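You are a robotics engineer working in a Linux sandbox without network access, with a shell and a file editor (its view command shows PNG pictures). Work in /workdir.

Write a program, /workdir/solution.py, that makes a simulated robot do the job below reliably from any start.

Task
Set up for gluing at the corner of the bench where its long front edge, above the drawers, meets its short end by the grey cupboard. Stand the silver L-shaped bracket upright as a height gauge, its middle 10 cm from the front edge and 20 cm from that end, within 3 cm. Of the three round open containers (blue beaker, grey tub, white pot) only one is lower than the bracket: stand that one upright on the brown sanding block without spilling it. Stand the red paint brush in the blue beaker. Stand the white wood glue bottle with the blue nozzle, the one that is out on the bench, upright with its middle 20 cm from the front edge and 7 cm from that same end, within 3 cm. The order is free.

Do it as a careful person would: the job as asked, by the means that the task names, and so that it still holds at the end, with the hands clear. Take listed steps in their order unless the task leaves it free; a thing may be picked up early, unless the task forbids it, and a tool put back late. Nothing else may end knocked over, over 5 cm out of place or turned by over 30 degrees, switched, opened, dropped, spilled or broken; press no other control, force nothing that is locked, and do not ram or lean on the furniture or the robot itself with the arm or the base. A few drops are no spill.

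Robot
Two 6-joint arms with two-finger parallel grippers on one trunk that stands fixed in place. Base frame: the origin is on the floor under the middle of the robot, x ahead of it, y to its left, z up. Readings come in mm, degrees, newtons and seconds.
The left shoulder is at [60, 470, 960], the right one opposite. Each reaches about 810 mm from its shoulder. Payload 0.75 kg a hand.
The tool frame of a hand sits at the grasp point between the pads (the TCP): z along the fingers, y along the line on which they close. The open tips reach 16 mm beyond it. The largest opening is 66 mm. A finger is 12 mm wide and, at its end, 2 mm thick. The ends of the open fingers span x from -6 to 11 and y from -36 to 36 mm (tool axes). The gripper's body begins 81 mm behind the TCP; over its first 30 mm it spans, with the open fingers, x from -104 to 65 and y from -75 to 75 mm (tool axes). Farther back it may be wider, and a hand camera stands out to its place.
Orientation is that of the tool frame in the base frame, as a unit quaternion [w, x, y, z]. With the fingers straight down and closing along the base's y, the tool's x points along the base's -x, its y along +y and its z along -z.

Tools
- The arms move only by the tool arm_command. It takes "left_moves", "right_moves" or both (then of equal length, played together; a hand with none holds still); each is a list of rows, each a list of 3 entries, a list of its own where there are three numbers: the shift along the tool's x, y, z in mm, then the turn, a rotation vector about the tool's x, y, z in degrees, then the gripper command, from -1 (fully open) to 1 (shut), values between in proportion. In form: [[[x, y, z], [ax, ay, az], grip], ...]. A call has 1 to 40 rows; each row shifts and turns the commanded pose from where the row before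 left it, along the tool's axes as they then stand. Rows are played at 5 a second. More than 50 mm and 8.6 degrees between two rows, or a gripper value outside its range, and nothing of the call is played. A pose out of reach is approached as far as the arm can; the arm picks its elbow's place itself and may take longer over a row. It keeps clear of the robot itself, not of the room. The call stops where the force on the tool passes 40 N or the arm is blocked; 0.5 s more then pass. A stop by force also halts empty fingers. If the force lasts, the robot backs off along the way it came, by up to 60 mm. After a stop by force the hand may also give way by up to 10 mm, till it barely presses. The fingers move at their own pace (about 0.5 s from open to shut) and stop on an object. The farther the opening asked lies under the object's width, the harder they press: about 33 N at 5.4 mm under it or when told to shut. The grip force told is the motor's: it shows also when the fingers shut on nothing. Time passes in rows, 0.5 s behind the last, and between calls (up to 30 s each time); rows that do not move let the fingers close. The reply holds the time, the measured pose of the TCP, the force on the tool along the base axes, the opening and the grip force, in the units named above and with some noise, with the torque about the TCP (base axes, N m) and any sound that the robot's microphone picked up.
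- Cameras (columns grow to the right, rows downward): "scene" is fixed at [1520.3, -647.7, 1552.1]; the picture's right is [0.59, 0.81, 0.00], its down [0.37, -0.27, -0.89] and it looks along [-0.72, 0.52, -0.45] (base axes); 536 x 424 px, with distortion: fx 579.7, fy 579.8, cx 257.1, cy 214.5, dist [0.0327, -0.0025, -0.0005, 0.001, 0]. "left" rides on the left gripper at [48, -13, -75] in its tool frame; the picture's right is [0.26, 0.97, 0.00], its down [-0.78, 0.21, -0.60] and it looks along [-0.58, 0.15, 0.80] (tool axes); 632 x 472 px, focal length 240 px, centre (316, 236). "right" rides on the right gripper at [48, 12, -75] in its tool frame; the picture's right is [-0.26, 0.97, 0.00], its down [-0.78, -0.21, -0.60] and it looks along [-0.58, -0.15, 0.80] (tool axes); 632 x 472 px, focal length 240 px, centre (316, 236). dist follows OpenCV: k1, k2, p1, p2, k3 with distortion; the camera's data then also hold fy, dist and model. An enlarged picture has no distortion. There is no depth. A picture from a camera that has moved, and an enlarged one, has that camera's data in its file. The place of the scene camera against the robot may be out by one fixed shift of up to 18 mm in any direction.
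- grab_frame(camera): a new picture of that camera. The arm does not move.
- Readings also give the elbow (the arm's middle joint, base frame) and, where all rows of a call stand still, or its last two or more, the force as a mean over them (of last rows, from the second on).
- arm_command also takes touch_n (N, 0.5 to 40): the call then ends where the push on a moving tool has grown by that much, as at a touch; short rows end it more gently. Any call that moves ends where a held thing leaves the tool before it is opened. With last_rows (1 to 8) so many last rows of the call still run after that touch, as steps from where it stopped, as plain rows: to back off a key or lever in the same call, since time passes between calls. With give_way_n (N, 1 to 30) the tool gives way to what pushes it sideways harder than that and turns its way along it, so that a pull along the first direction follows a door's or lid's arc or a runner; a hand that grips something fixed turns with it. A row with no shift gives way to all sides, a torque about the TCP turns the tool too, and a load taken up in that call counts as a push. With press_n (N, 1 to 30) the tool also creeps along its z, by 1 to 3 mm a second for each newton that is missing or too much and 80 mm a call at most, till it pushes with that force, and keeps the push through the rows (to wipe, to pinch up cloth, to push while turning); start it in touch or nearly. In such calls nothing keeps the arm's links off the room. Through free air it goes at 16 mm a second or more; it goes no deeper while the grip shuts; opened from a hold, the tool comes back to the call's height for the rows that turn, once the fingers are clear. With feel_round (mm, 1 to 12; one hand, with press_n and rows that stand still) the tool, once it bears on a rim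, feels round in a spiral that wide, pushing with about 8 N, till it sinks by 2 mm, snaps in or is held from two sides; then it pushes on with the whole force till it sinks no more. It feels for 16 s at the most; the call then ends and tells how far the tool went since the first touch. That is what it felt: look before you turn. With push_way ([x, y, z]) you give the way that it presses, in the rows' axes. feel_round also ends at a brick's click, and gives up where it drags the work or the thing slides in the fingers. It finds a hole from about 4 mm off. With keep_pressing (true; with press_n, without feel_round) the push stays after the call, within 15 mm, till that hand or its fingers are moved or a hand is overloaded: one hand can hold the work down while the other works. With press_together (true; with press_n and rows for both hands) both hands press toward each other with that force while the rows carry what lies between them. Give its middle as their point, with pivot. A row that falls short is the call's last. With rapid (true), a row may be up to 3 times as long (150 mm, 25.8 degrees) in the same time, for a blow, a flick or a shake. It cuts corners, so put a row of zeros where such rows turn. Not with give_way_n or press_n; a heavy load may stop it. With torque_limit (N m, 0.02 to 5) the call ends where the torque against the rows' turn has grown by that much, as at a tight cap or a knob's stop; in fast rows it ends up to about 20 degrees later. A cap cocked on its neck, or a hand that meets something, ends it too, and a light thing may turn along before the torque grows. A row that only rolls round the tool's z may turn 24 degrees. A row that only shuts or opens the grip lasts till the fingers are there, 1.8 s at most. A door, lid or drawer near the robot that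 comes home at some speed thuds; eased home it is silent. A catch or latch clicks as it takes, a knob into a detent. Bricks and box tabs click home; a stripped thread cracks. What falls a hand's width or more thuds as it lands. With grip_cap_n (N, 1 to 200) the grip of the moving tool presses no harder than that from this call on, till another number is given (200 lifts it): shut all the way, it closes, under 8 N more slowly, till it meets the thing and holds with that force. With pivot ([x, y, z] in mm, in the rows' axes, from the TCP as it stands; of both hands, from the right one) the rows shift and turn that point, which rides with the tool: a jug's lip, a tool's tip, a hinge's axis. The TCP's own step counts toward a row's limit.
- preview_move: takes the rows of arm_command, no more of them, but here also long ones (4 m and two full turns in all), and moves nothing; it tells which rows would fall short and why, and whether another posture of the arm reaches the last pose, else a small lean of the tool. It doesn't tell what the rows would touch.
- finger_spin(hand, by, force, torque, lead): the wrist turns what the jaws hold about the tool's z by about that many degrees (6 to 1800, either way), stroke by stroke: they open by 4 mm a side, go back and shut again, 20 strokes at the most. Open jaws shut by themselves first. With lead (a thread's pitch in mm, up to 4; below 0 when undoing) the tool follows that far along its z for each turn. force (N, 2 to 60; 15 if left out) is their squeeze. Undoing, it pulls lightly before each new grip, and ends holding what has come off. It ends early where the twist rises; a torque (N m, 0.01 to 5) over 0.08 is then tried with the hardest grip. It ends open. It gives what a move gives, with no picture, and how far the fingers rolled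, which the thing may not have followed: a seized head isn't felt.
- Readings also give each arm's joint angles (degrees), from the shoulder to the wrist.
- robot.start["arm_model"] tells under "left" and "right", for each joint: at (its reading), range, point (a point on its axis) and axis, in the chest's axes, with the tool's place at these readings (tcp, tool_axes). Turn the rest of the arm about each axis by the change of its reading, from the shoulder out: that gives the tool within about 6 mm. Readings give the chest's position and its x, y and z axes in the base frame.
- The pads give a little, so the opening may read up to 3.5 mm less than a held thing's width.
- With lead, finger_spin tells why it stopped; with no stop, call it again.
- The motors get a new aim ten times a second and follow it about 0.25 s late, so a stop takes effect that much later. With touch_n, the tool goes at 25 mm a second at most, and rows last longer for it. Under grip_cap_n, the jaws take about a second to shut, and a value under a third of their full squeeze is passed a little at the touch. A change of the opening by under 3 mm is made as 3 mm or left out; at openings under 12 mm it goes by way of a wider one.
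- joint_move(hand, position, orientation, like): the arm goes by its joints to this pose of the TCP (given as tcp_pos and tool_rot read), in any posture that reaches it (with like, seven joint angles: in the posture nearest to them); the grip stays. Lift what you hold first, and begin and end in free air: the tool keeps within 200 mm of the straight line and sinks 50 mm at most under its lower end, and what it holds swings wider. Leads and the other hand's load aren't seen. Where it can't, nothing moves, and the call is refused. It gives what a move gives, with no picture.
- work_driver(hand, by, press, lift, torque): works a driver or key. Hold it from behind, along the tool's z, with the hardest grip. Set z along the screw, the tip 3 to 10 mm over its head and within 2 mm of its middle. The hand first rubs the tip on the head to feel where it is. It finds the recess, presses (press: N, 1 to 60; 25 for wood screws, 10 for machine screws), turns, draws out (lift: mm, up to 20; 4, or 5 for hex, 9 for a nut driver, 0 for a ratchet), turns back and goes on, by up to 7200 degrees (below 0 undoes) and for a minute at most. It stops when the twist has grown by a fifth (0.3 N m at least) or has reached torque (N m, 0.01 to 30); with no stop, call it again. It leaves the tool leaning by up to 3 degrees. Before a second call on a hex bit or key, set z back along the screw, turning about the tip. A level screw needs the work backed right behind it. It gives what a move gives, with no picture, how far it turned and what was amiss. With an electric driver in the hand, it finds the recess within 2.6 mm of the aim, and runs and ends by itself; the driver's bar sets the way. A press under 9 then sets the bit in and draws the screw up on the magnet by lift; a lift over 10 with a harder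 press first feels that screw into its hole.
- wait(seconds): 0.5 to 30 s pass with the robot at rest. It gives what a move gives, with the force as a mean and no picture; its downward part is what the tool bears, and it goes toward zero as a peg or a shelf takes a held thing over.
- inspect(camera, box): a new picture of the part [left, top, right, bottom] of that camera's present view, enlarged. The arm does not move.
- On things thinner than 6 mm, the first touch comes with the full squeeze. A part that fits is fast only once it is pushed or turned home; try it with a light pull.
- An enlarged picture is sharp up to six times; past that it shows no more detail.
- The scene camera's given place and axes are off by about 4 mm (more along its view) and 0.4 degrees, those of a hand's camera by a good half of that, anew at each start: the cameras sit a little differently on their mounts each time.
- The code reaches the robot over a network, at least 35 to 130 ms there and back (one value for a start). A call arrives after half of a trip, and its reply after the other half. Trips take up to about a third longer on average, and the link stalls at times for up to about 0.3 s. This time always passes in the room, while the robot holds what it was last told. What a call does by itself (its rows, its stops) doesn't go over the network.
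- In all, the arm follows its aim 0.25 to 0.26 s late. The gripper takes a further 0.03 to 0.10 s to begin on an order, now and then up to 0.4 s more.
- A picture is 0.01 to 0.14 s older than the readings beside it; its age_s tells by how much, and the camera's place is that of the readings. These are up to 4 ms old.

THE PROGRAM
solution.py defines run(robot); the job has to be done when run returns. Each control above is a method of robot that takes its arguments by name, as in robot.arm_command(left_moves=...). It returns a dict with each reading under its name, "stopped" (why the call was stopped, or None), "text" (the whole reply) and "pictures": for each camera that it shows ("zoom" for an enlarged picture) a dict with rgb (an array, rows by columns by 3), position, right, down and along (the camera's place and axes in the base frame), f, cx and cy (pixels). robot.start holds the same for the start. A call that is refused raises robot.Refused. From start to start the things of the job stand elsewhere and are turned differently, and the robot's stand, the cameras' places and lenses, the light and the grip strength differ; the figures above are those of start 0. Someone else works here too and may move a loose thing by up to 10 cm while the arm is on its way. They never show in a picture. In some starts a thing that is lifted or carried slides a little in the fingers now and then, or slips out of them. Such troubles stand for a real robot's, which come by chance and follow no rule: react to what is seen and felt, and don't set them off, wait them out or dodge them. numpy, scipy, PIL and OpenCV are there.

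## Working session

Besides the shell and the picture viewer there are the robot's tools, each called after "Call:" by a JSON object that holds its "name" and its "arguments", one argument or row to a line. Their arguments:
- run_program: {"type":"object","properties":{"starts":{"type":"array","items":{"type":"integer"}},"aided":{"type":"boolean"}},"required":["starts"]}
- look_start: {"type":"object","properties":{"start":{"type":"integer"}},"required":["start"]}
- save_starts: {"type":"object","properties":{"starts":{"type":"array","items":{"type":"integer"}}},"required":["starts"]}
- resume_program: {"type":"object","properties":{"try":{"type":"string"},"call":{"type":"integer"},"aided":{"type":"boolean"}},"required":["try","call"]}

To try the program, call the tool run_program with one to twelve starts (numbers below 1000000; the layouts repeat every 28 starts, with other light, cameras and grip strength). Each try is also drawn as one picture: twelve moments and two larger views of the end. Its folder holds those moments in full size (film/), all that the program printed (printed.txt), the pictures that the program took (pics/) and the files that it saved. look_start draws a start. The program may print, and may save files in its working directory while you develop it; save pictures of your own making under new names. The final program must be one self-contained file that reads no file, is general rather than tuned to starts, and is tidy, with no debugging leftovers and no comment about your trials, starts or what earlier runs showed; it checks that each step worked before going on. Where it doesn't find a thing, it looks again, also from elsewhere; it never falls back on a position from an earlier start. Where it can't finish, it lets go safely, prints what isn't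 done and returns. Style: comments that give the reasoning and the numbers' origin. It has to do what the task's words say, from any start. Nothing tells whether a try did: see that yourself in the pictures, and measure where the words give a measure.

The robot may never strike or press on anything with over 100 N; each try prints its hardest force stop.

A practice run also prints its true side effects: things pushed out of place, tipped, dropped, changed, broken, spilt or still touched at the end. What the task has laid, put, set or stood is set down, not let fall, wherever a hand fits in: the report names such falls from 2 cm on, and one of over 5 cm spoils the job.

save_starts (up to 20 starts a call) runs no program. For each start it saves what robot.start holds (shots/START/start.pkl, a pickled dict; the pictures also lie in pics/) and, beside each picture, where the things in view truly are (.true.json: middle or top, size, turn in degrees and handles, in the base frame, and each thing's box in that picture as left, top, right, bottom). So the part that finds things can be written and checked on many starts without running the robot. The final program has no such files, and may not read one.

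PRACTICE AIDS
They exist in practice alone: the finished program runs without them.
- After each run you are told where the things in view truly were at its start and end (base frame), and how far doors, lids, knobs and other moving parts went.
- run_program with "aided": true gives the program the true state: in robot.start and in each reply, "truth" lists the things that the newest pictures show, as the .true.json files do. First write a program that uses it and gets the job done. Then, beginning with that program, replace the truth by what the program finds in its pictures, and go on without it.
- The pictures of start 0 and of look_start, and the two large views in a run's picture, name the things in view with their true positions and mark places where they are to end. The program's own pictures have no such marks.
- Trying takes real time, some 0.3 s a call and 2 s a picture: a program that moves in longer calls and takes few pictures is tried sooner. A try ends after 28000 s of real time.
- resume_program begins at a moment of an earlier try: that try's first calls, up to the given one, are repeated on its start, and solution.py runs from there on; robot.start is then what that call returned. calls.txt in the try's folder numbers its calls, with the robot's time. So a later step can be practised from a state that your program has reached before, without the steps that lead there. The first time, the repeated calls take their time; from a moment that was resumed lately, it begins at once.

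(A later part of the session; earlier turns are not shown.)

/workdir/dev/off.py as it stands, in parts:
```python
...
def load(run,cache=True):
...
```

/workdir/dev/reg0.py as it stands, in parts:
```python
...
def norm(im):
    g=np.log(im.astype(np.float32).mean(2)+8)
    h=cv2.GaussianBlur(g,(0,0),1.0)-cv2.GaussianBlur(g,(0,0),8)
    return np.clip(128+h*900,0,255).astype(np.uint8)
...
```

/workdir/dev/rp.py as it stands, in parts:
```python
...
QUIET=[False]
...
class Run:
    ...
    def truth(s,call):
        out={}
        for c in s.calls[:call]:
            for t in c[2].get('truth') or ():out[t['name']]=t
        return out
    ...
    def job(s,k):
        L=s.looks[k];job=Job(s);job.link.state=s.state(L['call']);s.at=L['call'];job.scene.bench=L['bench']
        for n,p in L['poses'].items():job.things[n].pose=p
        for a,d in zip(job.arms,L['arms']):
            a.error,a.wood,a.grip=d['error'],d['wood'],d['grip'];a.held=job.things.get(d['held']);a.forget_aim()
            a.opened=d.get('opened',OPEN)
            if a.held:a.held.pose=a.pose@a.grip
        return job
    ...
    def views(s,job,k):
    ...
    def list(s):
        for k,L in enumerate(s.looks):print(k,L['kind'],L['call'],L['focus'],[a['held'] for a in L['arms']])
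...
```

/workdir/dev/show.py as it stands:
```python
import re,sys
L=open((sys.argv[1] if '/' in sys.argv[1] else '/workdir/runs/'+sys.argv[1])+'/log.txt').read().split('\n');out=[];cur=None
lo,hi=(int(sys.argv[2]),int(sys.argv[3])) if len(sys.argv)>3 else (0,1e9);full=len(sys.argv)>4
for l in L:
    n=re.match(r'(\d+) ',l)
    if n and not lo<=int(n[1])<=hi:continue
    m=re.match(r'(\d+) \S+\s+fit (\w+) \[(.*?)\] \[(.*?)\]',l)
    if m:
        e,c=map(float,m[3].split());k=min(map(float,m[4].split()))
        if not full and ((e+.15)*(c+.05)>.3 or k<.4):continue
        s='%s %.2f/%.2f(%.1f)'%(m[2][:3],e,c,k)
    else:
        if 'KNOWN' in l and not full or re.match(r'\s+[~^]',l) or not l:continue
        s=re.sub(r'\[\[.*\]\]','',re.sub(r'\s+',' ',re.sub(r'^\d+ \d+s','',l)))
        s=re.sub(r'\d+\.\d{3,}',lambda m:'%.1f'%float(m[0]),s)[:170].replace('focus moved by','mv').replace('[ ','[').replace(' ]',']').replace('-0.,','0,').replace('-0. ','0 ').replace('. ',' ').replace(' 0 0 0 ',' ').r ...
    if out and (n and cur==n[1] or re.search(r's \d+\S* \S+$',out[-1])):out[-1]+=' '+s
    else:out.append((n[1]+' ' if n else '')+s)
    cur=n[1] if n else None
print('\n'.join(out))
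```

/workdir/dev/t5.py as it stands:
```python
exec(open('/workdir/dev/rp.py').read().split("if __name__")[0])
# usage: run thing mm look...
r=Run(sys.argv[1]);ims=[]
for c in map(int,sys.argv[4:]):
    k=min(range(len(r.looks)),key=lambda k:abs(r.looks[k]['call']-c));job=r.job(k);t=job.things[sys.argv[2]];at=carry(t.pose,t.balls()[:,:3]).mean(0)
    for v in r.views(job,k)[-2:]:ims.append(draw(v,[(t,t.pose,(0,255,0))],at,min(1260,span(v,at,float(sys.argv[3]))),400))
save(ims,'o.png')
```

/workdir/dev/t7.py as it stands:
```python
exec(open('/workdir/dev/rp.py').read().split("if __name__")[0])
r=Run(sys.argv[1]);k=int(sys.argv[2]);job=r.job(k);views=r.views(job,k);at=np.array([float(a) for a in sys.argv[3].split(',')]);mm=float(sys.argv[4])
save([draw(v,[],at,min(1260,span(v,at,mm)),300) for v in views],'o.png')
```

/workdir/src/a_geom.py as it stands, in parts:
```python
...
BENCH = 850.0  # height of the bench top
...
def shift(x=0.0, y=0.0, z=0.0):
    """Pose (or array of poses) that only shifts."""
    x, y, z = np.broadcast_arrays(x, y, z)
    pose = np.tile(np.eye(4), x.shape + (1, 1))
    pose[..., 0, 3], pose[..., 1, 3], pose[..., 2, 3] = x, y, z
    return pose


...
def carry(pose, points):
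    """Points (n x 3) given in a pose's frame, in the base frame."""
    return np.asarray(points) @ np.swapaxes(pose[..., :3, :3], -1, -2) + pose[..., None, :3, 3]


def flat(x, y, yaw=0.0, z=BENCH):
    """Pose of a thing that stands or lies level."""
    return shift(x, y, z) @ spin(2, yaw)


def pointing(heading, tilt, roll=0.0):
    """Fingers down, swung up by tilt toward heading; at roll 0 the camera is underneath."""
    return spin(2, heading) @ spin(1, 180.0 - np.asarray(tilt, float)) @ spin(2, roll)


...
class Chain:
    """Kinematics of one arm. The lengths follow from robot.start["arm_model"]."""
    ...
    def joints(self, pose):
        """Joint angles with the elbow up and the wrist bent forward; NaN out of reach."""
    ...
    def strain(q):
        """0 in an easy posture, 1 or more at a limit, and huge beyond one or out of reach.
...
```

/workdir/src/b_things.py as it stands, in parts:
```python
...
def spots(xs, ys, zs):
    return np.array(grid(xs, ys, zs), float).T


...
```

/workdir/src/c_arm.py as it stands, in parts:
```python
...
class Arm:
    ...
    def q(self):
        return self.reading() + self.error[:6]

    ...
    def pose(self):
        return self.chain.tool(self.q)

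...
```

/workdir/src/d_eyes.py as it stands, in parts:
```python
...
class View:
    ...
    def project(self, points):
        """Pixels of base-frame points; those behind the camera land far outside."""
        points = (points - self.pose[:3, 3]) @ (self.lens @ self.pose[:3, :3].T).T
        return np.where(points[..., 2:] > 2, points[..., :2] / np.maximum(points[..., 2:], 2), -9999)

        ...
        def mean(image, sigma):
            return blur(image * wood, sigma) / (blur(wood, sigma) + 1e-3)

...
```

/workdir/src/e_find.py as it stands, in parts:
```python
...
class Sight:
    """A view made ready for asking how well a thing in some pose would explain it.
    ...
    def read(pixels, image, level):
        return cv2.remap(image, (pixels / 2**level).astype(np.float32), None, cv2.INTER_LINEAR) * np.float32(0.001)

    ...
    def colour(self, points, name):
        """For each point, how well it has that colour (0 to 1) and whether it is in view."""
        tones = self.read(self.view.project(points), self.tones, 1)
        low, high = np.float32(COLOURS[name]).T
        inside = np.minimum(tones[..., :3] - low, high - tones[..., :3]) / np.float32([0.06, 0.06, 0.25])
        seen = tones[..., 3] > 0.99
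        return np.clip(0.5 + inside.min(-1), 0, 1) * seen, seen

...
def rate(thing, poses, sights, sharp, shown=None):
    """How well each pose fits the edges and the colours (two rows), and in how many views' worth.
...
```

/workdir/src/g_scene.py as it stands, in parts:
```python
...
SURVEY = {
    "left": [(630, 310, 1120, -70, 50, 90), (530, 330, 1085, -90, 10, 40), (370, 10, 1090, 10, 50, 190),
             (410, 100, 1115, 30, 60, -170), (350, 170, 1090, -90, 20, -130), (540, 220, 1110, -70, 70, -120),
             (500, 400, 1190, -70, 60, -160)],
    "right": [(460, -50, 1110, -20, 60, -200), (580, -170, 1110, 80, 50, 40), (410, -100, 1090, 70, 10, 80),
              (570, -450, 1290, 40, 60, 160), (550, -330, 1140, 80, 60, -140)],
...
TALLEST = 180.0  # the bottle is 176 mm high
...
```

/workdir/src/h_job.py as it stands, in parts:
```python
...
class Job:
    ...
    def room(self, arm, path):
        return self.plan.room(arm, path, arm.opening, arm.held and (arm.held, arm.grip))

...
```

Call:
{"name": "run_program", "arguments": {
  "starts": [3,7,5,6,9,10,11,12,13,14],
  "aided": true
}}

```text
start 3: the program ran to its end; ended at 786 s after 576 calls; force stops 0; side effects: none; picture: runs/015_start3/film.png
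truly, at the start (base frame, mm): angle bracket middle [496.0, 231.0, 880.0], turned -92.0 degrees; workbench top top [1168.0, -317.0, 850.0], turned -135.0 degrees; glue pot middle [538.0, 148.0, 870.0], turned 40.0 degrees; sanding block middle [341.0, 58.0, 865.0], turned 34.0 degrees; paint brush middle [697.0, -231.0, 857.0], turned -78.0 degrees; water beaker middle [613.0, 76.0, 890.0], turned 43.0 degrees; glue bottle middle [657.0, 183.0, 937.0], turned 122.0 degrees; glue tub middle [629.0, -35.0, 893.0], turned -135.0 degrees; drawer box right wheel middle [416.0, 506.0, 842.0], turned to 0.0 degrees (shut 0.0, open 360.0)
truly, at the end (base frame, mm): angle bracket middle [465.0, -31.0, 880.0], turned -135.0 degrees; workbench top top [1168.0, -317.0, 850.0], turned -135.0 degrees; glue pot middle [342.0, 62.0, 900.0], turned 10.0 degrees; sanding block middle [341.0, 58.0, 865.0], turned 35.0 degrees; paint brush middle [625.0, 55.0, 936.0], turned 122.0 degrees; water beaker middle [613.0, 74.0, 890.0], turned 45.0 degrees; glue bottle middle [445.0, 128.0, 937.0], turned 99.0 degrees; drawer box right wheel middle [416.0, 506.0, 842.0], turned to 0.0 degrees (shut 0.0, open 360.0); glue tub middle [629.0, -35.0, 893.0], turned -135.0 degrees; frontless drawer box middle [424.0, 707.0, 863.0], turned -135.0 degrees
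truly, parts that move: drawer box right wheel turns from 0 (shut) to 360 (open) degrees: 0 at the start, 0 to 0 on the way, 0 at the end; mirror panel turns from 0 (shut) to 50 (open) degrees: 0 at the start, 0 to 0 on the way, 0 at the end; mirror light key slides from 0 (shut) to 3 (open) mm: -0 at the start, -0 to -0 on the way, -0 at the end; left bench drawer slides from 0 (shut) to 380 (open) mm: 0 at the start, 0 to 0 on the way, 0 at the end
done|['bracket', 'pot', 'brush', 'bottle']|186 right arm stopped: stopped in row 11 (right hand): the held |230 no way to grip the bracket|291 no way to grip the bracket|419 the bottle has slipped out

start 7: the program ran to its end; ended at 730 s after 499 calls; force stops 0; side effects: none; picture: runs/015_start7/film.png
truly, at the start (base frame, mm): angle bracket middle [538.0, 144.0, 880.0], turned 117.0 degrees; workbench top top [1168.0, -317.0, 850.0], turned -135.0 degrees; glue pot middle [432.0, 115.0, 870.0], turned 176.0 degrees; sanding block middle [322.0, 30.0, 865.0], turned -119.0 degrees; paint brush middle [587.0, -136.0, 857.0], turned 135.0 degrees; water beaker middle [646.0, 93.0, 890.0], turned 38.0 degrees; glue bottle middle [599.0, 226.0, 937.0], turned -75.0 degrees; hand vacuum power button middle [244.0, 912.0, 952.0], slid to -0.0 (shut 0.0, open 2.0); frontless drawer box middle [424.0, 707.0, 863.0], turned -135.0 degrees; hand vacuum middle [179.0, 958.0, 876.0], turned -35.0 degrees; drawer box right wheel middle [416.0, 506.0, 842.0], turned to 0.0 degrees (shut 0.0, open 360.0); glue tub middle [629.0, -35.0, 893.0], turned -135.0 degrees
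truly, at the end (base frame, mm): angle bracket middle [538.0, 144.0, 880.0], turned 117.0 degrees; workbench top top [1168.0, -317.0, 850.0], turned -135.0 degrees; glue pot middle [322.0, 28.0, 900.0], turned 157.0 degrees; sanding block middle [322.0, 30.0, 865.0], turned -119.0 degrees; paint brush middle [637.0, 72.0, 936.0], turned 66.0 degrees; water beaker middle [646.0, 93.0, 890.0], turned 38.0 degrees; glue bottle middle [442.0, 127.0, 937.0], turned -101.0 degrees; drawer box right wheel middle [416.0, 506.0, 842.0], turned to 0.0 degrees (shut 0.0, open 360.0); glue tub middle [629.0, -35.0, 893.0], turned -135.0 degrees; frontless drawer box middle [424.0, 707.0, 863.0], turned -135.0 degrees
truly, parts that move: hand vacuum power button slides from 0 (shut) to 2 (open) mm: -0 at the start, -0 to -0 on the way, -0 at the end; drawer box right wheel turns from 0 (shut) to 360 (open) degrees: 0 at the start, 0 to 0 on the way, 0 at the end; mirror panel turns from 0 (shut) to 50 (open) degrees: 0 at the start, 0 to 0 on the way, 0 at the end; mirror light key slides from 0 (shut) to 3 (open) mm: -0 at the start, -0 to -0 on the way, -0 at the end
done|['pot', 'brush', 'bottle']|65 the pot is no longer seen in its place|126 the pot is no longer seen in its place|358 no way to grip the bracket|400 no way to grip the bracket|446 no way to grip the bracket

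start 5: the program ran to its end; ended at 341 s after 281 calls; force stops 0; side effects: none; picture: runs/015_start5/film.png
truly, at the start (base frame, mm): angle bracket middle [495.0, 211.0, 880.0], turned -66.0 degrees; workbench top top [1168.0, -317.0, 850.0], turned -135.0 degrees; glue pot middle [424.0, 170.0, 870.0], turned 41.0 degrees; sanding block middle [353.0, 53.0, 865.0], turned -81.0 degrees; paint brush middle [692.0, -220.0, 857.0], turned -120.0 degrees; water beaker middle [547.0, 57.0, 890.0], turned -94.0 degrees; glue bottle middle [670.0, 132.0, 937.0], turned 141.0 degrees; glue tub middle [629.0, -35.0, 893.0], turned -135.0 degrees; drawer box right wheel middle [416.0, 506.0, 842.0], turned to 0.0 degrees (shut 0.0, open 360.0)
truly, at the end (base frame, mm): angle bracket middle [463.0, -35.0, 880.0], turned -105.0 degrees; workbench top top [1168.0, -317.0, 850.0], turned -135.0 degrees; glue pot middle [355.0, 60.0, 900.0], turned 22.0 degrees; sanding block middle [353.0, 53.0, 865.0], turned -81.0 degrees; paint brush middle [547.0, 34.0, 936.0], turned 88.0 degrees; water beaker middle [547.0, 57.0, 890.0], turned -95.0 degrees; glue bottle middle [441.0, 131.0, 937.0], turned 90.0 degrees; drawer box right wheel middle [416.0, 506.0, 842.0], turned to 0.0 degrees (shut 0.0, open 360.0); glue tub middle [629.0, -35.0, 893.0], turned -135.0 degrees; frontless drawer box middle [424.0, 707.0, 863.0], turned -135.0 degrees
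truly, parts that move: drawer box right wheel turns from 0 (shut) to 360 (open) degrees: 0 at the start, 0 to 0 on the way, 0 at the end; mirror panel turns from 0 (shut) to 50 (open) degrees: 0 at the start, 0 to 0 on the way, 0 at the end; mirror light key slides from 0 (shut) to 3 (open) mm: -0 at the start, -0 to -0 on the way, -0 at the end
done|['bracket', 'pot', 'brush', 'bottle']|139 the pot has moved

start 6: the program ran to its end; ended at 337 s after 274 calls; force stops 0; side effects: none; picture: runs/015_start6/film.png
truly, at the start (base frame, mm): angle bracket middle [539.0, 290.0, 880.0], turned -177.0 degrees; workbench top top [1204.0, -281.0, 850.0], turned -135.0 degrees; glue pot middle [493.0, 139.0, 870.0], turned 146.0 degrees; sanding block middle [383.0, 79.0, 865.0], turned -33.0 degrees; paint brush middle [651.0, -161.0, 857.0], turned -136.0 degrees; water beaker middle [574.0, 92.0, 890.0], turned -53.0 degrees; glue bottle middle [650.0, 277.0, 937.0], turned -112.0 degrees
truly, at the end (base frame, mm): angle bracket middle [502.0, -1.0, 880.0], turned -137.0 degrees; workbench top top [1204.0, -281.0, 850.0], turned -135.0 degrees; glue pot middle [384.0, 79.0, 900.0], turned 127.0 degrees; sanding block middle [382.0, 80.0, 865.0], turned -33.0 degrees; paint brush middle [569.0, 70.0, 936.0], turned 76.0 degrees; water beaker middle [574.0, 92.0, 890.0], turned -53.0 degrees; glue bottle middle [478.0, 169.0, 937.0], turned -149.0 degrees; drawer box right wheel middle [451.0, 542.0, 842.0], turned to 0.0 degrees (shut 0.0, open 360.0); glue tub middle [665.0, 0.0, 893.0], turned -135.0 degrees
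truly, parts that move: drawer box right wheel turns from 0 (shut) to 360 (open) degrees: 0 at the start, 0 to 0 on the way, 0 at the end; mirror panel turns from 0 (shut) to 50 (open) degrees: 0 at the start, 0 to 0 on the way, 0 at the end; left bench drawer slides from 0 (shut) to 380 (open) mm: 0 at the start, 0 to 0 on the way, 0 at the end; mirror light key slides from 0 (shut) to 3 (open) mm: -0 at the start, -0 to -0 on the way, -0 at the end
done|['bracket', 'pot', 'brush', 'bottle']

start 9: the program ran to its end; ended at 344 s after 280 calls; force stops 0; side effects: none; picture: runs/015_start9/film.png
truly, at the start (base frame, mm): angle bracket middle [557.0, 226.0, 880.0], turned 47.0 degrees; workbench top top [1239.0, -317.0, 850.0], turned -135.0 degrees; glue pot middle [472.0, 134.0, 870.0], turned 117.0 degrees; sanding block middle [428.0, -37.0, 865.0], turned 134.0 degrees; paint brush middle [680.0, -218.0, 857.0], turned -122.0 degrees; water beaker middle [664.0, 64.0, 890.0], turned -152.0 degrees; glue bottle middle [660.0, 197.0, 937.0], turned -19.0 degrees; hand vacuum power button middle [315.0, 912.0, 952.0], slid to -0.0 (shut 0.0, open 2.0); hand vacuum middle [249.0, 958.0, 876.0], turned -35.0 degrees; frontless drawer box middle [495.0, 707.0, 863.0], turned -135.0 degrees; drawer box right wheel middle [486.0, 506.0, 842.0], turned to 0.0 degrees (shut 0.0, open 360.0)
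truly, at the end (base frame, mm): angle bracket middle [536.0, -26.0, 880.0], turned 0.0 degrees; workbench top top [1239.0, -317.0, 850.0], turned -135.0 degrees; glue pot middle [424.0, -38.0, 900.0], turned 87.0 degrees; sanding block middle [428.0, -37.0, 865.0], turned 134.0 degrees; paint brush middle [658.0, 42.0, 936.0], turned 75.0 degrees; water beaker middle [664.0, 64.0, 890.0], turned -152.0 degrees; glue bottle middle [513.0, 130.0, 937.0], turned -49.0 degrees; drawer box right wheel middle [486.0, 506.0, 842.0], turned to 0.0 degrees (shut 0.0, open 360.0); glue tub middle [700.0, -35.0, 893.0], turned -135.0 degrees; frontless drawer box middle [495.0, 707.0, 863.0], turned -135.0 degrees
truly, parts that move: hand vacuum power button slides from 0 (shut) to 2 (open) mm: -0 at the start, -0 to -0 on the way, -0 at the end; drawer box right wheel turns from 0 (shut) to 360 (open) degrees: 0 at the start, 0 to 0 on the way, 0 at the end; left bench drawer slides from 0 (shut) to 380 (open) mm: 0 at the start, 0 to 0 on the way, 0 at the end; mirror panel turns from 0 (shut) to 50 (open) degrees: 0 at the start, 0 to 0 on the way, 0 at the end; mirror light key slides from 0 (shut) to 3 (open) mm: -0 at the start, -0 to -0 on the way, -0 at the end
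done|['bracket', 'pot', 'brush', 'bottle']

start 10: the program ran to its end; ended at 666 s after 479 calls; force stops 0; side effects: none; picture: runs/015_start10/film.png
truly, at the start (base frame, mm): angle bracket middle [580.0, 198.0, 880.0], turned 53.0 degrees; workbench top top [1203.0, -281.0, 850.0], turned -135.0 degrees; glue pot middle [477.0, 163.0, 870.0], turned 108.0 degrees; sanding block middle [376.0, 25.0, 865.0], turned -37.0 degrees; paint brush middle [611.0, -153.0, 857.0], turned 36.0 degrees; water beaker middle [592.0, 84.0, 890.0], turned 80.0 degrees; glue bottle middle [606.0, 327.0, 937.0], turned -69.0 degrees; glue tub middle [665.0, 0.0, 893.0], turned -135.0 degrees
truly, at the end (base frame, mm): angle bracket middle [580.0, 198.0, 880.0], turned 53.0 degrees; workbench top top [1203.0, -281.0, 850.0], turned -135.0 degrees; glue pot middle [377.0, 22.0, 900.0], turned 90.0 degrees; sanding block middle [374.0, 26.0, 865.0], turned -37.0 degrees; paint brush middle [598.0, 62.0, 936.0], turned 106.0 degrees; water beaker middle [592.0, 84.0, 890.0], turned 80.0 degrees; glue bottle middle [476.0, 166.0, 937.0], turned -98.0 degrees; drawer box right wheel middle [451.0, 542.0, 842.0], turned to 0.0 degrees (shut 0.0, open 360.0); glue tub middle [665.0, 0.0, 893.0], turned -135.0 degrees
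truly, parts that move: drawer box right wheel turns from 0 (shut) to 360 (open) degrees: 0 at the start, 0 to 0 on the way, 0 at the end; mirror panel turns from 0 (shut) to 50 (open) degrees: 0 at the start, 0 to 0 on the way, 0 at the end; left bench drawer slides from 0 (shut) to 380 (open) mm: 0 at the start, 0 to 0 on the way, 0 at the end; drawer box left wheel turns from 0 (shut) to 360 (open) degrees: 0 at the start, 0 to 0 on the way, 0 at the end; mirror light key slides from 0 (shut) to 3 (open) mm: -0 at the start, -0 to -0 on the way, -0 at the end
done|['pot', 'brush', 'bottle']|58 no way to grip the bracket|109 no way to grip the bracket|310 the bottle has slid in the fingers|328 no way to grip the bracket|375 no way to grip the bracket|421 no way to grip the bracket

start 11: the program ran to its end; ended at 316 s after 283 calls; force stops 0; side effects: none; picture: runs/015_start11/film.png
truly, at the start (base frame, mm): angle bracket middle [517.0, 180.0, 880.0], turned -61.0 degrees; workbench top top [1203.0, -352.0, 850.0], turned -135.0 degrees; glue pot middle [555.0, -5.0, 870.0], turned -16.0 degrees; sanding block middle [362.0, 17.0, 865.0], turned 101.0 degrees; paint brush middle [677.0, -296.0, 857.0], turned -144.0 degrees; water beaker middle [660.0, 93.0, 890.0], turned 179.0 degrees; glue bottle middle [643.0, 243.0, 937.0], turned 29.0 degrees; hand vacuum power button middle [280.0, 877.0, 952.0], slid to -0.0 (shut 0.0, open 2.0); hand vacuum middle [214.0, 923.0, 876.0], turned -35.0 degrees; frontless drawer box middle [460.0, 672.0, 863.0], turned -135.0 degrees; drawer box right wheel middle [451.0, 471.0, 842.0], turned to 0.0 degrees (shut 0.0, open 360.0)
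truly, at the end (base frame, mm): angle bracket middle [490.0, -74.0, 880.0], turned -120.0 degrees; workbench top top [1203.0, -352.0, 850.0], turned -135.0 degrees; glue pot middle [363.0, 20.0, 900.0], turned -41.0 degrees; sanding block middle [362.0, 17.0, 865.0], turned 101.0 degrees; paint brush middle [654.0, 71.0, 936.0], turned 74.0 degrees; water beaker middle [660.0, 93.0, 890.0], turned 179.0 degrees; glue bottle middle [477.0, 93.0, 937.0], turned -7.0 degrees; drawer box right wheel middle [451.0, 471.0, 842.0], turned to 0.0 degrees (shut 0.0, open 360.0); glue tub middle [665.0, -71.0, 893.0], turned -135.0 degrees; frontless drawer box middle [460.0, 672.0, 863.0], turned -135.0 degrees
truly, parts that move: hand vacuum power button slides from 0 (shut) to 2 (open) mm: -0 at the start, -0 to -0 on the way, -0 at the end; drawer box right wheel turns from 0 (shut) to 360 (open) degrees: 0 at the start, 0 to 0 on the way, 0 at the end; mirror panel turns from 0 (shut) to 50 (open) degrees: 0 at the start, 0 to 0 on the way, 0 at the end; right cam lock turns from 0 (shut) to 185 (open) degrees: 0 at the start, 0 to 0 on the way, 0 at the end; mirror light key slides from 0 (shut) to 3 (open) mm: -0 at the start, -0 to -0 on the way, -0 at the end
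done|['bracket', 'pot', 'brush', 'bottle']|128 the pot has slid in the fingers

start 12: the program ran to its end; ended at 353 s after 277 calls; force stops 0; side effects: none; picture: runs/015_start12/film.png
truly, at the start (base frame, mm): angle bracket middle [488.0, 208.0, 880.0], turned -168.0 degrees; workbench top top [1168.0, -317.0, 850.0], turned -135.0 degrees; glue pot middle [458.0, 92.0, 870.0], turned -162.0 degrees; sanding block middle [349.0, 50.0, 865.0], turned -26.0 degrees; paint brush middle [641.0, -209.0, 857.0], turned -162.0 degrees; water beaker middle [564.0, 60.0, 890.0], turned 56.0 degrees; glue bottle middle [637.0, 182.0, 937.0], turned 27.0 degrees; glue tub middle [629.0, -35.0, 893.0], turned -135.0 degrees
truly, at the end (base frame, mm): angle bracket middle [461.0, -36.0, 880.0], turned -150.0 degrees; workbench top top [1168.0, -317.0, 850.0], turned -135.0 degrees; glue pot middle [351.0, 52.0, 900.0], turned 178.0 degrees; sanding block middle [349.0, 51.0, 865.0], turned -27.0 degrees; paint brush middle [549.0, 42.0, 936.0], turned 51.0 degrees; water beaker middle [564.0, 60.0, 890.0], turned 56.0 degrees; glue bottle middle [441.0, 129.0, 937.0], turned -4.0 degrees; drawer box right wheel middle [416.0, 506.0, 842.0], turned to 0.0 degrees (shut 0.0, open 360.0); glue tub middle [629.0, -35.0, 893.0], turned -135.0 degrees; frontless drawer box middle [424.0, 707.0, 863.0], turned -135.0 degrees
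truly, parts that move: mirror panel turns from 0 (shut) to 50 (open) degrees: 0 at the start, 0 to 0 on the way, 0 at the end; drawer box right wheel turns from 0 (shut) to 360 (open) degrees: 0 at the start, 0 to 0 on the way, 0 at the end; mirror light key slides from 0 (shut) to 3 (open) mm: -0 at the start, -0 to -0 on the way, -0 at the end
done|['bracket', 'pot', 'brush', 'bottle']|173 the brush has slid in the fingers

start 13: the program ran to its end; ended at 360 s after 289 calls; force stops 0; side effects: none; picture: runs/015_start13/film.png
truly, at the start (base frame, mm): angle bracket middle [559.0, 220.0, 880.0], turned -12.0 degrees; workbench top top [1203.0, -352.0, 850.0], turned -135.0 degrees; glue pot middle [508.0, 130.0, 870.0], turned -170.0 degrees; sanding block middle [370.0, -13.0, 865.0], turned 36.0 degrees; paint brush middle [613.0, -182.0, 857.0], turned 157.0 degrees; water beaker middle [604.0, 8.0, 890.0], turned 156.0 degrees; glue bottle middle [664.0, 121.0, 937.0], turned -172.0 degrees; hand vacuum power button middle [280.0, 877.0, 952.0], slid to -0.0 (shut 0.0, open 2.0); hand vacuum middle [214.0, 923.0, 876.0], turned -35.0 degrees; frontless drawer box middle [460.0, 672.0, 863.0], turned -135.0 degrees; drawer box right wheel middle [451.0, 471.0, 842.0], turned to 0.0 degrees (shut 0.0, open 360.0); drawer box left wheel middle [660.0, 680.0, 842.0], turned to 0.0 degrees (shut 0.0, open 360.0)
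truly, at the end (base frame, mm): angle bracket middle [498.0, -71.0, 880.0], turned 0.0 degrees; workbench top top [1203.0, -352.0, 850.0], turned -135.0 degrees; glue pot middle [370.0, -11.0, 900.0], turned 160.0 degrees; sanding block middle [370.0, -14.0, 865.0], turned 36.0 degrees; paint brush middle [591.0, -10.0, 936.0], turned 55.0 degrees; water beaker middle [604.0, 8.0, 890.0], turned 156.0 degrees; glue bottle middle [479.0, 93.0, 937.0], turned 148.0 degrees; drawer box right wheel middle [451.0, 471.0, 842.0], turned to 0.0 degrees (shut 0.0, open 360.0); glue tub middle [665.0, -71.0, 893.0], turned -135.0 degrees; frontless drawer box middle [460.0, 672.0, 863.0], turned -135.0 degrees
truly, parts that move: hand vacuum power button slides from 0 (shut) to 2 (open) mm: -0 at the start, -0 to -0 on the way, -0 at the end; drawer box right wheel turns from 0 (shut) to 360 (open) degrees: 0 at the start, 0 to 0 on the way, 0 at the end; drawer box left wheel turns from 0 (shut) to 360 (open) degrees: 0 at the start, 0 to 0 on the way, 0 at the end; mirror panel turns from 0 (shut) to 50 (open) degrees: 0 at the start, 0 to 0 on the way, 0 at the end; mirror light key slides from 0 (shut) to 3 (open) mm: -0 at the start, -0 to -0 on the way, -0 at the end
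done|['bracket', 'pot', 'brush', 'bottle']|150 the brush has moved

start 14: the program ran to its end; ended at 696 s after 468 calls; force stops 0; side effects: none; picture: runs/015_start14/film.png
truly, at the start (base frame, mm): angle bracket middle [503.0, 309.0, 880.0], turned -178.0 degrees; workbench top top [1168.0, -246.0, 850.0], turned -135.0 degrees; glue pot middle [412.0, 231.0, 870.0], turned 127.0 degrees; sanding block middle [354.0, 112.0, 865.0], turned 16.0 degrees; paint brush middle [511.0, -118.0, 857.0], turned -47.0 degrees; water beaker middle [518.0, 146.0, 890.0], turned -173.0 degrees; glue bottle middle [626.0, 237.0, 937.0], turned -42.0 degrees; glue tub middle [629.0, 35.0, 893.0], turned -135.0 degrees; drawer box right wheel middle [416.0, 577.0, 842.0], turned to 0.0 degrees (shut 0.0, open 360.0)
truly, at the end (base frame, mm): angle bracket middle [503.0, 309.0, 880.0], turned -178.0 degrees; workbench top top [1168.0, -246.0, 850.0], turned -135.0 degrees; glue pot middle [355.0, 115.0, 900.0], turned 107.0 degrees; sanding block middle [354.0, 112.0, 865.0], turned 16.0 degrees; paint brush middle [522.0, 123.0, 936.0], turned 102.0 degrees; water beaker middle [518.0, 146.0, 890.0], turned -173.0 degrees; glue bottle middle [442.0, 203.0, 937.0], turned -75.0 degrees; drawer box right wheel middle [416.0, 577.0, 842.0], turned to 0.0 degrees (shut 0.0, open 360.0)
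truly, parts that move: drawer box right wheel turns from 0 (shut) to 360 (open) degrees: 0 at the start, 0 to 0 on the way, 0 at the end; mirror panel turns from 0 (shut) to 50 (open) degrees: 0 at the start, 0 to 0 on the way, 0 at the end; left bench drawer slides from 0 (shut) to 380 (open) mm: 0 at the start, 0 to 0 on the way, 0 at the end; mirror light key slides from 0 (shut) to 3 (open) mm: -0 at the start, -0 to -0 on the way, -0 at the end
done|['pot', 'brush', 'bottle']|58 no way to grip the bracket|108 no way to grip the bracket|291 no way to grip the bracket|348 no way to grip the bracket|400 no way to grip the bracket
```

```bash
cd /workdir && for n in 7 10 14 3; do echo == $n; grep -E "KNOWN|calibrated|corner" runs/015_start$n/log.txt | cut -c1-200 | head -7; done; python3 dev/show.py 015_start7 55 72 f | cut -c1-900
```

```text
== 7
54 72s calibrated 3594 10
54 72s corner [254.8  35.7] -45.3 [0.59 0.79] [24. 14.]
54 72s KNOWN bea 651,91,850/0 blo 327,28,850/60 bot 603,223,850/102 tub 632,-36,850/0 bru 592,-140,850/135 pot 436,114,850/0 bra 542,141,850/116
116 190s KNOWN bea 651,92,850/0 blo 326,29,850/62 bot 603,222,850/103 tub 632,-35,850/0 bru 592,-139,850/134 pot 436,114,850/0 bra 543,142,850/116
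176 291s KNOWN bea 650,91,850/0 blo 327,30,850/60 bot 603,222,850/103 tub 631,-36,850/0 bru 592,-139,850/134 pot 436,113,850/0 bra 542,141,850/116
396 596s KNOWN bea 651,90,850/0 blo 327,29,850/61 bot 446,124,850/81 tub 632,-36,850/0 bru 643,74,942/65 pot 326,27,880/-19 bra 542,142,850/117
442 661s KNOWN bea 650,90,850/0 blo 326,28,850/60 bot 446,124,850/80 tub 632,-36,850/0 bru 643,73,943/64 pot 326,27,880/-19 bra 542,141,850/116
== 10
54 70s calibrated 3589 10
54 70s corner [281.3  68.1] -45.3 [0.49 0.77] [11.  8.]
54 70s KNOWN bea 588,79,850/0 blo 373,21,850/142 bot 604,322,850/116 tub 661,-4,850/0 bru 604,-159,850/35 pot 474,160,850/0 bra 807,-42,850/135
106 166s KNOWN bea 589,78,850/0 blo 373,21,850/141 bot 604,322,850/114 tub 662,-5,850/0 bru 605,-159,850/35 pot 474,160,850/0 bra 867,38,850/49
156 245s KNOWN bea 590,78,850/0 blo 373,22,850/142 bot 604,323,850/112 tub 661,-5,850/0 bru 605,-159,850/35 pot 474,159,850/0 bra 578,192,850/52
310 431s KNOWN bea 588,81,850/0 blo 373,17,850/143 bot 474,155,865/73 tub 661,-5,850/0 bru 595,62,942/106 pot 372,18,880/-19 bra 578,192,850/52
371 514s KNOWN bea 589,79,850/0 blo 371,24,850/142 bot 473,162,850/75 tub 662,-4,850/0 bru 594,60,941/106 pot 373,18,880/-19 bra 577,193,850/51
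== 14
54 72s calibrated 3834 10
54 72s corner [247.7 110. ] -44.8 [0.67 0.74] [31. 18.]
54 72s KNOWN bea 516,150,850/0 blo 351,114,850/14 bot 623,241,850/132 tub 628,40,850/0 bru 509,-113,850/-47 pot 409,234,850/0 bra 624,31,850/21
105 168s KNOWN bea 516,149,850/0 blo 350,113,850/16 bot 623,240,850/143 tub 628,39,850/0 bru 509,-113,850/-47 pot 409,233,850/0 bra 851,105,850/46
155 256s KNOWN bea 516,149,850/0 blo 351,113,850/15 bot 623,240,850/140 tub 628,40,850/0 bru 509,-113,850/-47 pot 408,233,850/0 bra 621,41,850/-3
344 497s KNOWN bea 515,149,850/0 blo 351,112,850/15 bot 439,205,850/103 tub 628,40,850/0 bru 522,120,933/101 pot 352,119,880/-19 bra 623,37,850/5
396 588s KNOWN bea 515,148,850/0 blo 351,112,850/15 bot 440,205,850/102 tub 628,39,850/0 bru 521,119,935/101 pot 353,118,880/-19 bra 624,32,850/-41
== 3
54 72s calibrated 3534 10
54 72s corner [247.   34.6] -45.3 [0.65 0.7 ] [11. 20.]
54 72s KNOWN bea 609,71,850/0 blo 338,55,850/33 bot 652,178,850/114 tub 624,-38,850/0 bru 690,-231,850/-78 pot 535,144,850/0 bra 493,227,850/-91
227 323s KNOWN bea 609,71,850/0 blo 337,56,850/34 bot 653,178,850/113 tub 625,-38,850/0 bru 490,-45,850/-37 pot 338,60,880/-30 bra 852,18,850/-135
288 409s KNOWN bea 609,70,850/0 blo 337,56,850/34 bot 653,178,850/114 tub 624,-39,850/0 bru 488,-45,850/-38 pot 338,59,880/-30 bra 832,0,850/44
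334 506s KNOWN bea 609,70,850/0 blo 338,54,850/35 bot 653,178,850/115 tub 623,-38,850/0 bru 488,-44,850/-38 pot 338,59,880/-30 bra 833,3,850/45
466 678s KNOWN bea 609,69,850/0 blo 337,55,850/33 bot 656,171,850/133 tub 624,-38,850/0 bru 624,45,935/123 pot 339,59,880/-30 bra 469,0,850/-134
58 bea 0.79/0.82(1.3) blo 0.54/0.82(1.6) bot 0.63/0.81(1.6) tub 0.80/0.83(1.6) bru 0.82/0.98(1.2) pot 0.72/0.99(1.5) bra 0.56/0.68(1.6) mv [0.3 0 0.7] grip bracket left 0.54 30 [49 49 55 -47 71 90.] at -29 side 0 pitch 0
61 s 70.0 2.7 bea 0.73/0.90(0.8) blo 0.75/0.88(0.8) bot 0.67/0.79(1.1) tub 0.73/0.88(0.9) bru 0.89/1.00(0.6) pot 0.54/0.08(0.8) pot 0.54/0.08(0.8) pot 0.53/0.08(0.8) pot 0.22/0.10(0.7) pot 0.01/0.00(0.7) pot 0.12/0.02(0.7) DOUBT pot TROUBLE Trouble the pot is no longer seen in its place
```

```bash
cd /workdir && export OMP_NUM_THREADS=1 OPENBLAS_NUM_THREADS=1; python3 dev/t5.py 015_start7 pot 220 61 && cp o.png o1.png; cat > dev/t9.py <<'E'
exec(open('/workdir/dev/rp.py').read().split("if __name__")[0])
r=Run('015_start7');job=r.job(0);job.things={};job.plan.things={};job.plan.floor=BENCH+TALLEST
for arm in job.arms:
    for x,y,z,*t in SURVEY[arm.side]:
        p=shift(x,y,z)@pointing(*t);q=arm.chain.joints(p)
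        print(arm.side,q.round(),Chain.strain(q).round(1),job.plan.room(arm,q[None],66),job.plan.room(arm,q[None],66,alone=True))
k=min(range(len(r.looks)),key=lambda k:abs(r.looks[k]['call']-61));job=r.job(k);t=job.things['pot']
for v in r.views(job,k):
    s=Sight(v);pts=carry(t.pose[None],t.patches['cream']);print(np.median(s.read(v.project(pts),s.tones,1)[0],0))
E
python3 dev/t9.py; python3 dev/t7.py 015_start14 0 503,309,870 160
```

```text
left [   2.   38.   35.   46.   85. -153.] 103.7 [64.39] [64.39]
left [  13.   28.   45.   10.  104. -115.] 1.4 [46.82] [46.82]
left [  72.   33.   49.  -49.   89. -111.] 0.9 [37.96] [37.96]
left [  66.   29.   56.  -60.   98. -101.] 0.2 [37.54] [37.54]
left [39.  2. 84. 16. 81. 78.] 0.0 [46.9] [46.9]
left [10. 13. 88. 73. 58. 29.] 0.0 [40.26] [40.26]
left [-14.   7.  76.  59.  88.  80.] 0.0 [114.89] [114.89]
right [  64.   41.   37.  -59.   91. -123.] 103.2 [34.89] [34.89]
right [ 17.  36.  41.  44.  79. -22.] 2.3 [61.49] [61.49]
right [45. 27. 46.  4. 98. 56.] 1.4 [50.18] [50.18]
right [-14.  14.  45.  45.  79. 115.] 1.4 [196.42] [196.42]
right [ -4.  21.  66.  60.  87. 136.] 0.0 [76.34] [76.34]
[0. 0. 0. 0.]
[-0.11 -0.09 -0.24  1.  ]
```

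View /workdir/o1.png

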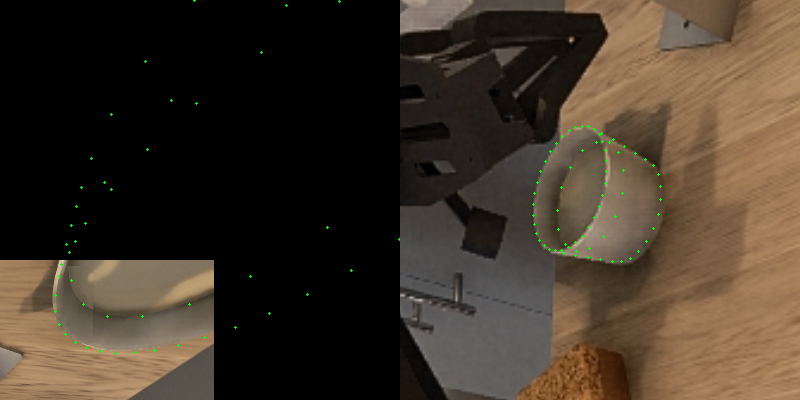

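View /workdir/o.png

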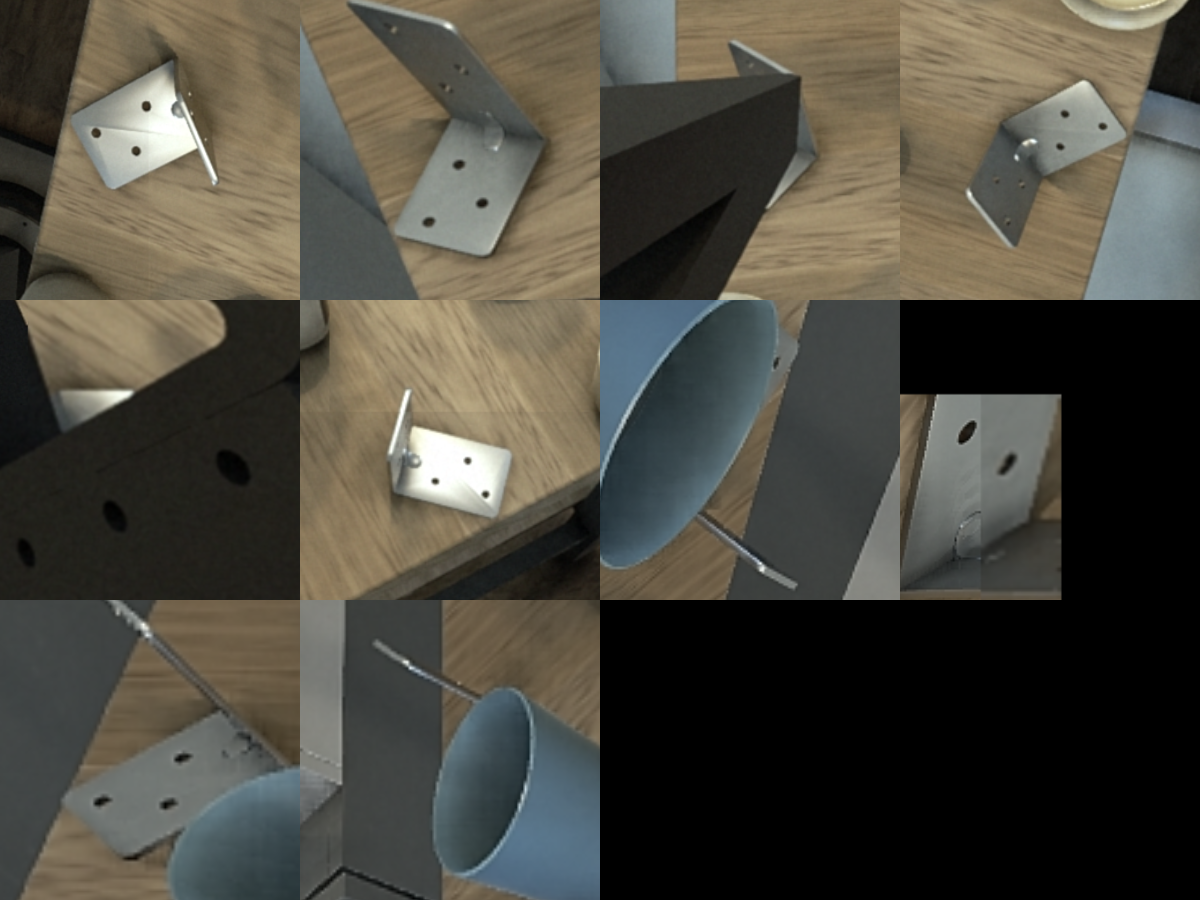

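```bash
cd /workdir && cat > dev/t10.py <<'E'
# rough bracket ratings on recorded surveys -> /tmp/rough/*.npz
exec(open('/workdir/dev/rp.py').read().split("if __name__")[0])
QUIET[0]=True;os.makedirs('/tmp/rough',exist_ok=True)
for a in sys.argv[1:]:
    run,_,k=a.partition(':');r=Run(run);ks=[i for i,L in enumerate(r.looks) if L['kind']=='find_all'];k=ks[int(k or 0)]
    job=r.job(k);views=r.views(job,k);sights=[Sight(v) for v in views];sc=job.scene
    sc.bench=next(L['bench'] for L in r.looks if L['bench'] is not None)
    tr=r.truth(r.looks[k]['call'])['angle bracket'];t=job.things['bracket'];t0=time.time()
    places=carry(sc.bench,spots(np.arange(0,680,5),np.arange(0,540,5),[0]))
    core=spots([-14,0,14],[-10,10],[2.5])
    found=np.mean([s.colour(places[:,None]+core,'steel') for s in sights],axis=(0,3));share=found[0]/(found[1]+.1)
    near=np.linalg.norm(places[:,:2]-tr['centre'][:2],axis=1)<9
    pl=places[share>.15];x,y,z=pl.T
    R=[rate(t,flat(x,y,yaw,z),sights,False) for yaw in range(0,360,12)]
    np.savez('/tmp/rough/'+a,pl=pl,R=np.array(R),true=[*tr['centre'][:2],tr['yaw']])
    print(a,len(views),'share',share[near].max().round(2),(share>.15).sum(),(share>.3).sum(),'%.0fs'%(time.time()-t0),flush=True)
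E
export OMP_NUM_THREADS=1 OPENBLAS_NUM_THREADS=1; (python3 dev/t10.py 015_start{3,3:1,3:2,3:3,7,7:1,10,10:1,10:2,14,14:1} &  python3 dev/t10.py 014_start{0,2,4,7,8} 015_start{5,6,9,11,12,13}; wait)
```

```text
015_start3 10 share 0.86 6941 4432 23s
014_start0 12 share 0.68 6156 3786 25s
015_start3:1 7 share 0.3 6954 4340 17s
014_start2 12 share 0.81 6628 4035 28s
015_start3:2 11 share 0.34 7064 4057 28s
014_start4 12 share 0.71 6257 3613 28s
015_start3:3 8 share 0.44 6769 4297 20s
014_start7 12 share 0.8 6183 3670 29s
015_start7 10 share 0.8 6128 3686 25s
015_start7:1 9 share 0.76 6094 3774 21s
014_start8 12 share 0.87 6674 4035 31s
015_start10 10 share 0.63 6160 3912 23s
015_start5 10 share 0.88 6888 4385 24s
015_start10:1 9 share 0.67 6237 3927 19s
015_start6 10 share 0.9 6711 4009 23s
015_start10:2 9 share 0.71 6236 3966 20s
015_start9 10 share 0.69 6426 4136 23s
015_start14 10 share 0.67 6826 4273 25s
015_start11 10 share 0.84 6586 4229 26s
015_start14:1 9 share 0.72 6782 4118 24s
015_start12 10 share 0.89 6539 4090 27s
015_start13 10 share 0.9 7013 4398 29s
```

```bash
cd /workdir && cat > dev/t11.py <<'E'
import numpy as np,glob
F={'old':lambda e,c:(e+.15)*(c+.05),'e':lambda e,c:e,'e(c+.3)':lambda e,c:e*(c+.3),'e(c+1)':lambda e,c:e*(c+1),'e*min':lambda e,c:e*np.minimum(c+.1,.5)}
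print(list(F))
for f in sorted(glob.glob('/tmp/rough/*.npz')):
    d=np.load(f);R=d['R'];pl=d['pl'];tr=d['true'];v=R[:,0]/(R[:,1]+.3);e,c=v[:,0],v[:,1];out=[]
    for g in F.values():
        m=g(e,c);yaw=m.argmax(0)*12;m=m.max(0);tb=None;fb=None
        for k in range(30):
            i=m.argmax();ok=np.linalg.norm(pl[i,:2]-tr[:2])<12 and abs((yaw[i]-tr[2]+180)%360-180)<20
            if ok and tb is None:tb=k,m[i],e[yaw[i]//12,i],c[yaw[i]//12,i]
            if not ok and fb is None:fb=m[i],e[yaw[i]//12,i],c[yaw[i]//12,i]
            m[np.linalg.norm(pl-pl[i],axis=1)<25]=-9
        out.append('%2d %.2f/%.2f'%(tb[0],tb[1],fb[0]) if tb else '-- ----/%.2f'%fb[0])
    print(f[11:-4].ljust(14),' | '.join(out),tb and np.round(tb[2:],2),np.round(fb[1:],2))
E
python3 dev/t11.py
```

```text
['old', 'e', 'e(c+.3)', 'e(c+1)', 'e*min']
014_start0      2 0.37/0.43 |  0 0.39/0.35 |  0 0.36/0.34 |  0 0.63/0.54 |  0 0.19/0.18 [0.39 0.64] [0.35 0.46]
014_start2      0 0.48/0.41 |  0 0.44/0.35 |  0 0.46/0.37 |  0 0.77/0.61 |  0 0.22/0.17 [0.44 0.77] [0.35 0.77]
014_start4      0 0.42/0.40 |  1 0.40/0.42 |  0 0.41/0.33 |  0 0.69/0.63 |  1 0.20/0.21 [0.4 0.7] [0.42 0.5 ]
014_start7      0 0.43/0.41 |  0 0.42/0.41 |  0 0.42/0.33 |  0 0.71/0.57 |  0 0.21/0.20 [0.42 0.7 ] [0.4  0.43]
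014_start8      0 0.63/0.38 |  0 0.55/0.38 |  0 0.63/0.37 |  0 1.02/0.63 |  0 0.28/0.19 [0.55 0.85] [0.38 0.67]
015_start10    12 0.31/0.41 |  1 0.34/0.36 |  2 0.30/0.33 |  0 0.54/0.54 |  1 0.17/0.18 [0.34 0.6 ] [0.36 0.47]
015_start10:1  13 0.30/0.42 |  3 0.30/0.38 |  5 0.28/0.33 |  5 0.49/0.53 |  2 0.15/0.18 [0.3  0.62] [0.38 0.38]
015_start10:2   5 0.35/0.41 |  4 0.34/0.38 |  1 0.33/0.34 |  0 0.57/0.56 |  1 0.17/0.19 [0.34 0.65] [0.38 0.5 ]
015_start11     0 0.57/0.41 |  0 0.52/0.36 |  0 0.57/0.33 |  0 0.94/0.56 |  0 0.26/0.18 [0.52 0.79] [0.36 0.55]
015_start12     0 0.60/0.39 |  0 0.50/0.41 |  0 0.59/0.32 |  0 0.94/0.60 |  0 0.25/0.20 [0.5  0.87] [0.41 0.48]
015_start13     0 0.73/0.43 |  0 0.61/0.35 |  0 0.74/0.36 |  0 1.17/0.59 |  0 0.31/0.18 [0.61 0.91] [0.35 0.53]
015_start14     0 0.53/0.41 |  0 0.53/0.38 |  0 0.55/0.33 |  0 0.92/0.57 |  0 0.26/0.19 [0.53 0.73] [0.38 0.45]
015_start14:1   0 0.59/0.44 |  0 0.55/0.39 |  0 0.60/0.36 |  0 0.98/0.57 |  0 0.27/0.18 [0.55 0.79] [0.36 0.45]
015_start3      0 0.61/0.38 |  0 0.53/0.34 |  0 0.61/0.29 |  0 0.98/0.51 |  0 0.27/0.17 [0.53 0.85] [0.34 0.49]
015_start3:1   -- ----/0.39 | 26 0.22/0.37 | -- ----/0.35 | -- ----/0.60 | -- ----/0.18 None [0.37 0.48]
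015_start3:2   -- ----/0.38 | -- ----/0.37 | -- ----/0.34 | -- ----/0.59 | 15 0.10/0.19 [0.24 0.33] [0.37 0.51]
015_start3:3   -- ----/0.41 | -- ----/0.51 | -- ----/0.44 | -- ----/0.80 | 11 0.12/0.25 [0.24 0.39] [0.51 0.58]
015_start5      0 0.62/0.41 |  0 0.50/0.36 |  0 0.60/0.38 |  0 0.95/0.63 |  0 0.25/0.18 [0.5 0.9] [0.36 0.75]
015_start6      0 0.70/0.42 |  0 0.57/0.36 |  0 0.69/0.34 |  0 1.09/0.54 |  0 0.29/0.18 [0.57 0.91] [0.36 0.49]
015_start7      0 0.43/0.40 |  1 0.43/0.46 |  0 0.43/0.32 |  0 0.73/0.63 |  1 0.22/0.22 [0.43 0.69] [0.46 0.39]
015_start7:1    0 0.43/0.40 |  1 0.42/0.42 |  0 0.42/0.33 |  0 0.72/0.58 |  0 0.21/0.20 [0.42 0.69] [0.42 0.38]
015_start9      2 0.38/0.40 |  0 0.37/0.33 |  0 0.36/0.32 |  0 0.62/0.50 |  0 0.19/0.16 [0.37 0.67] [0.32 0.45]
```

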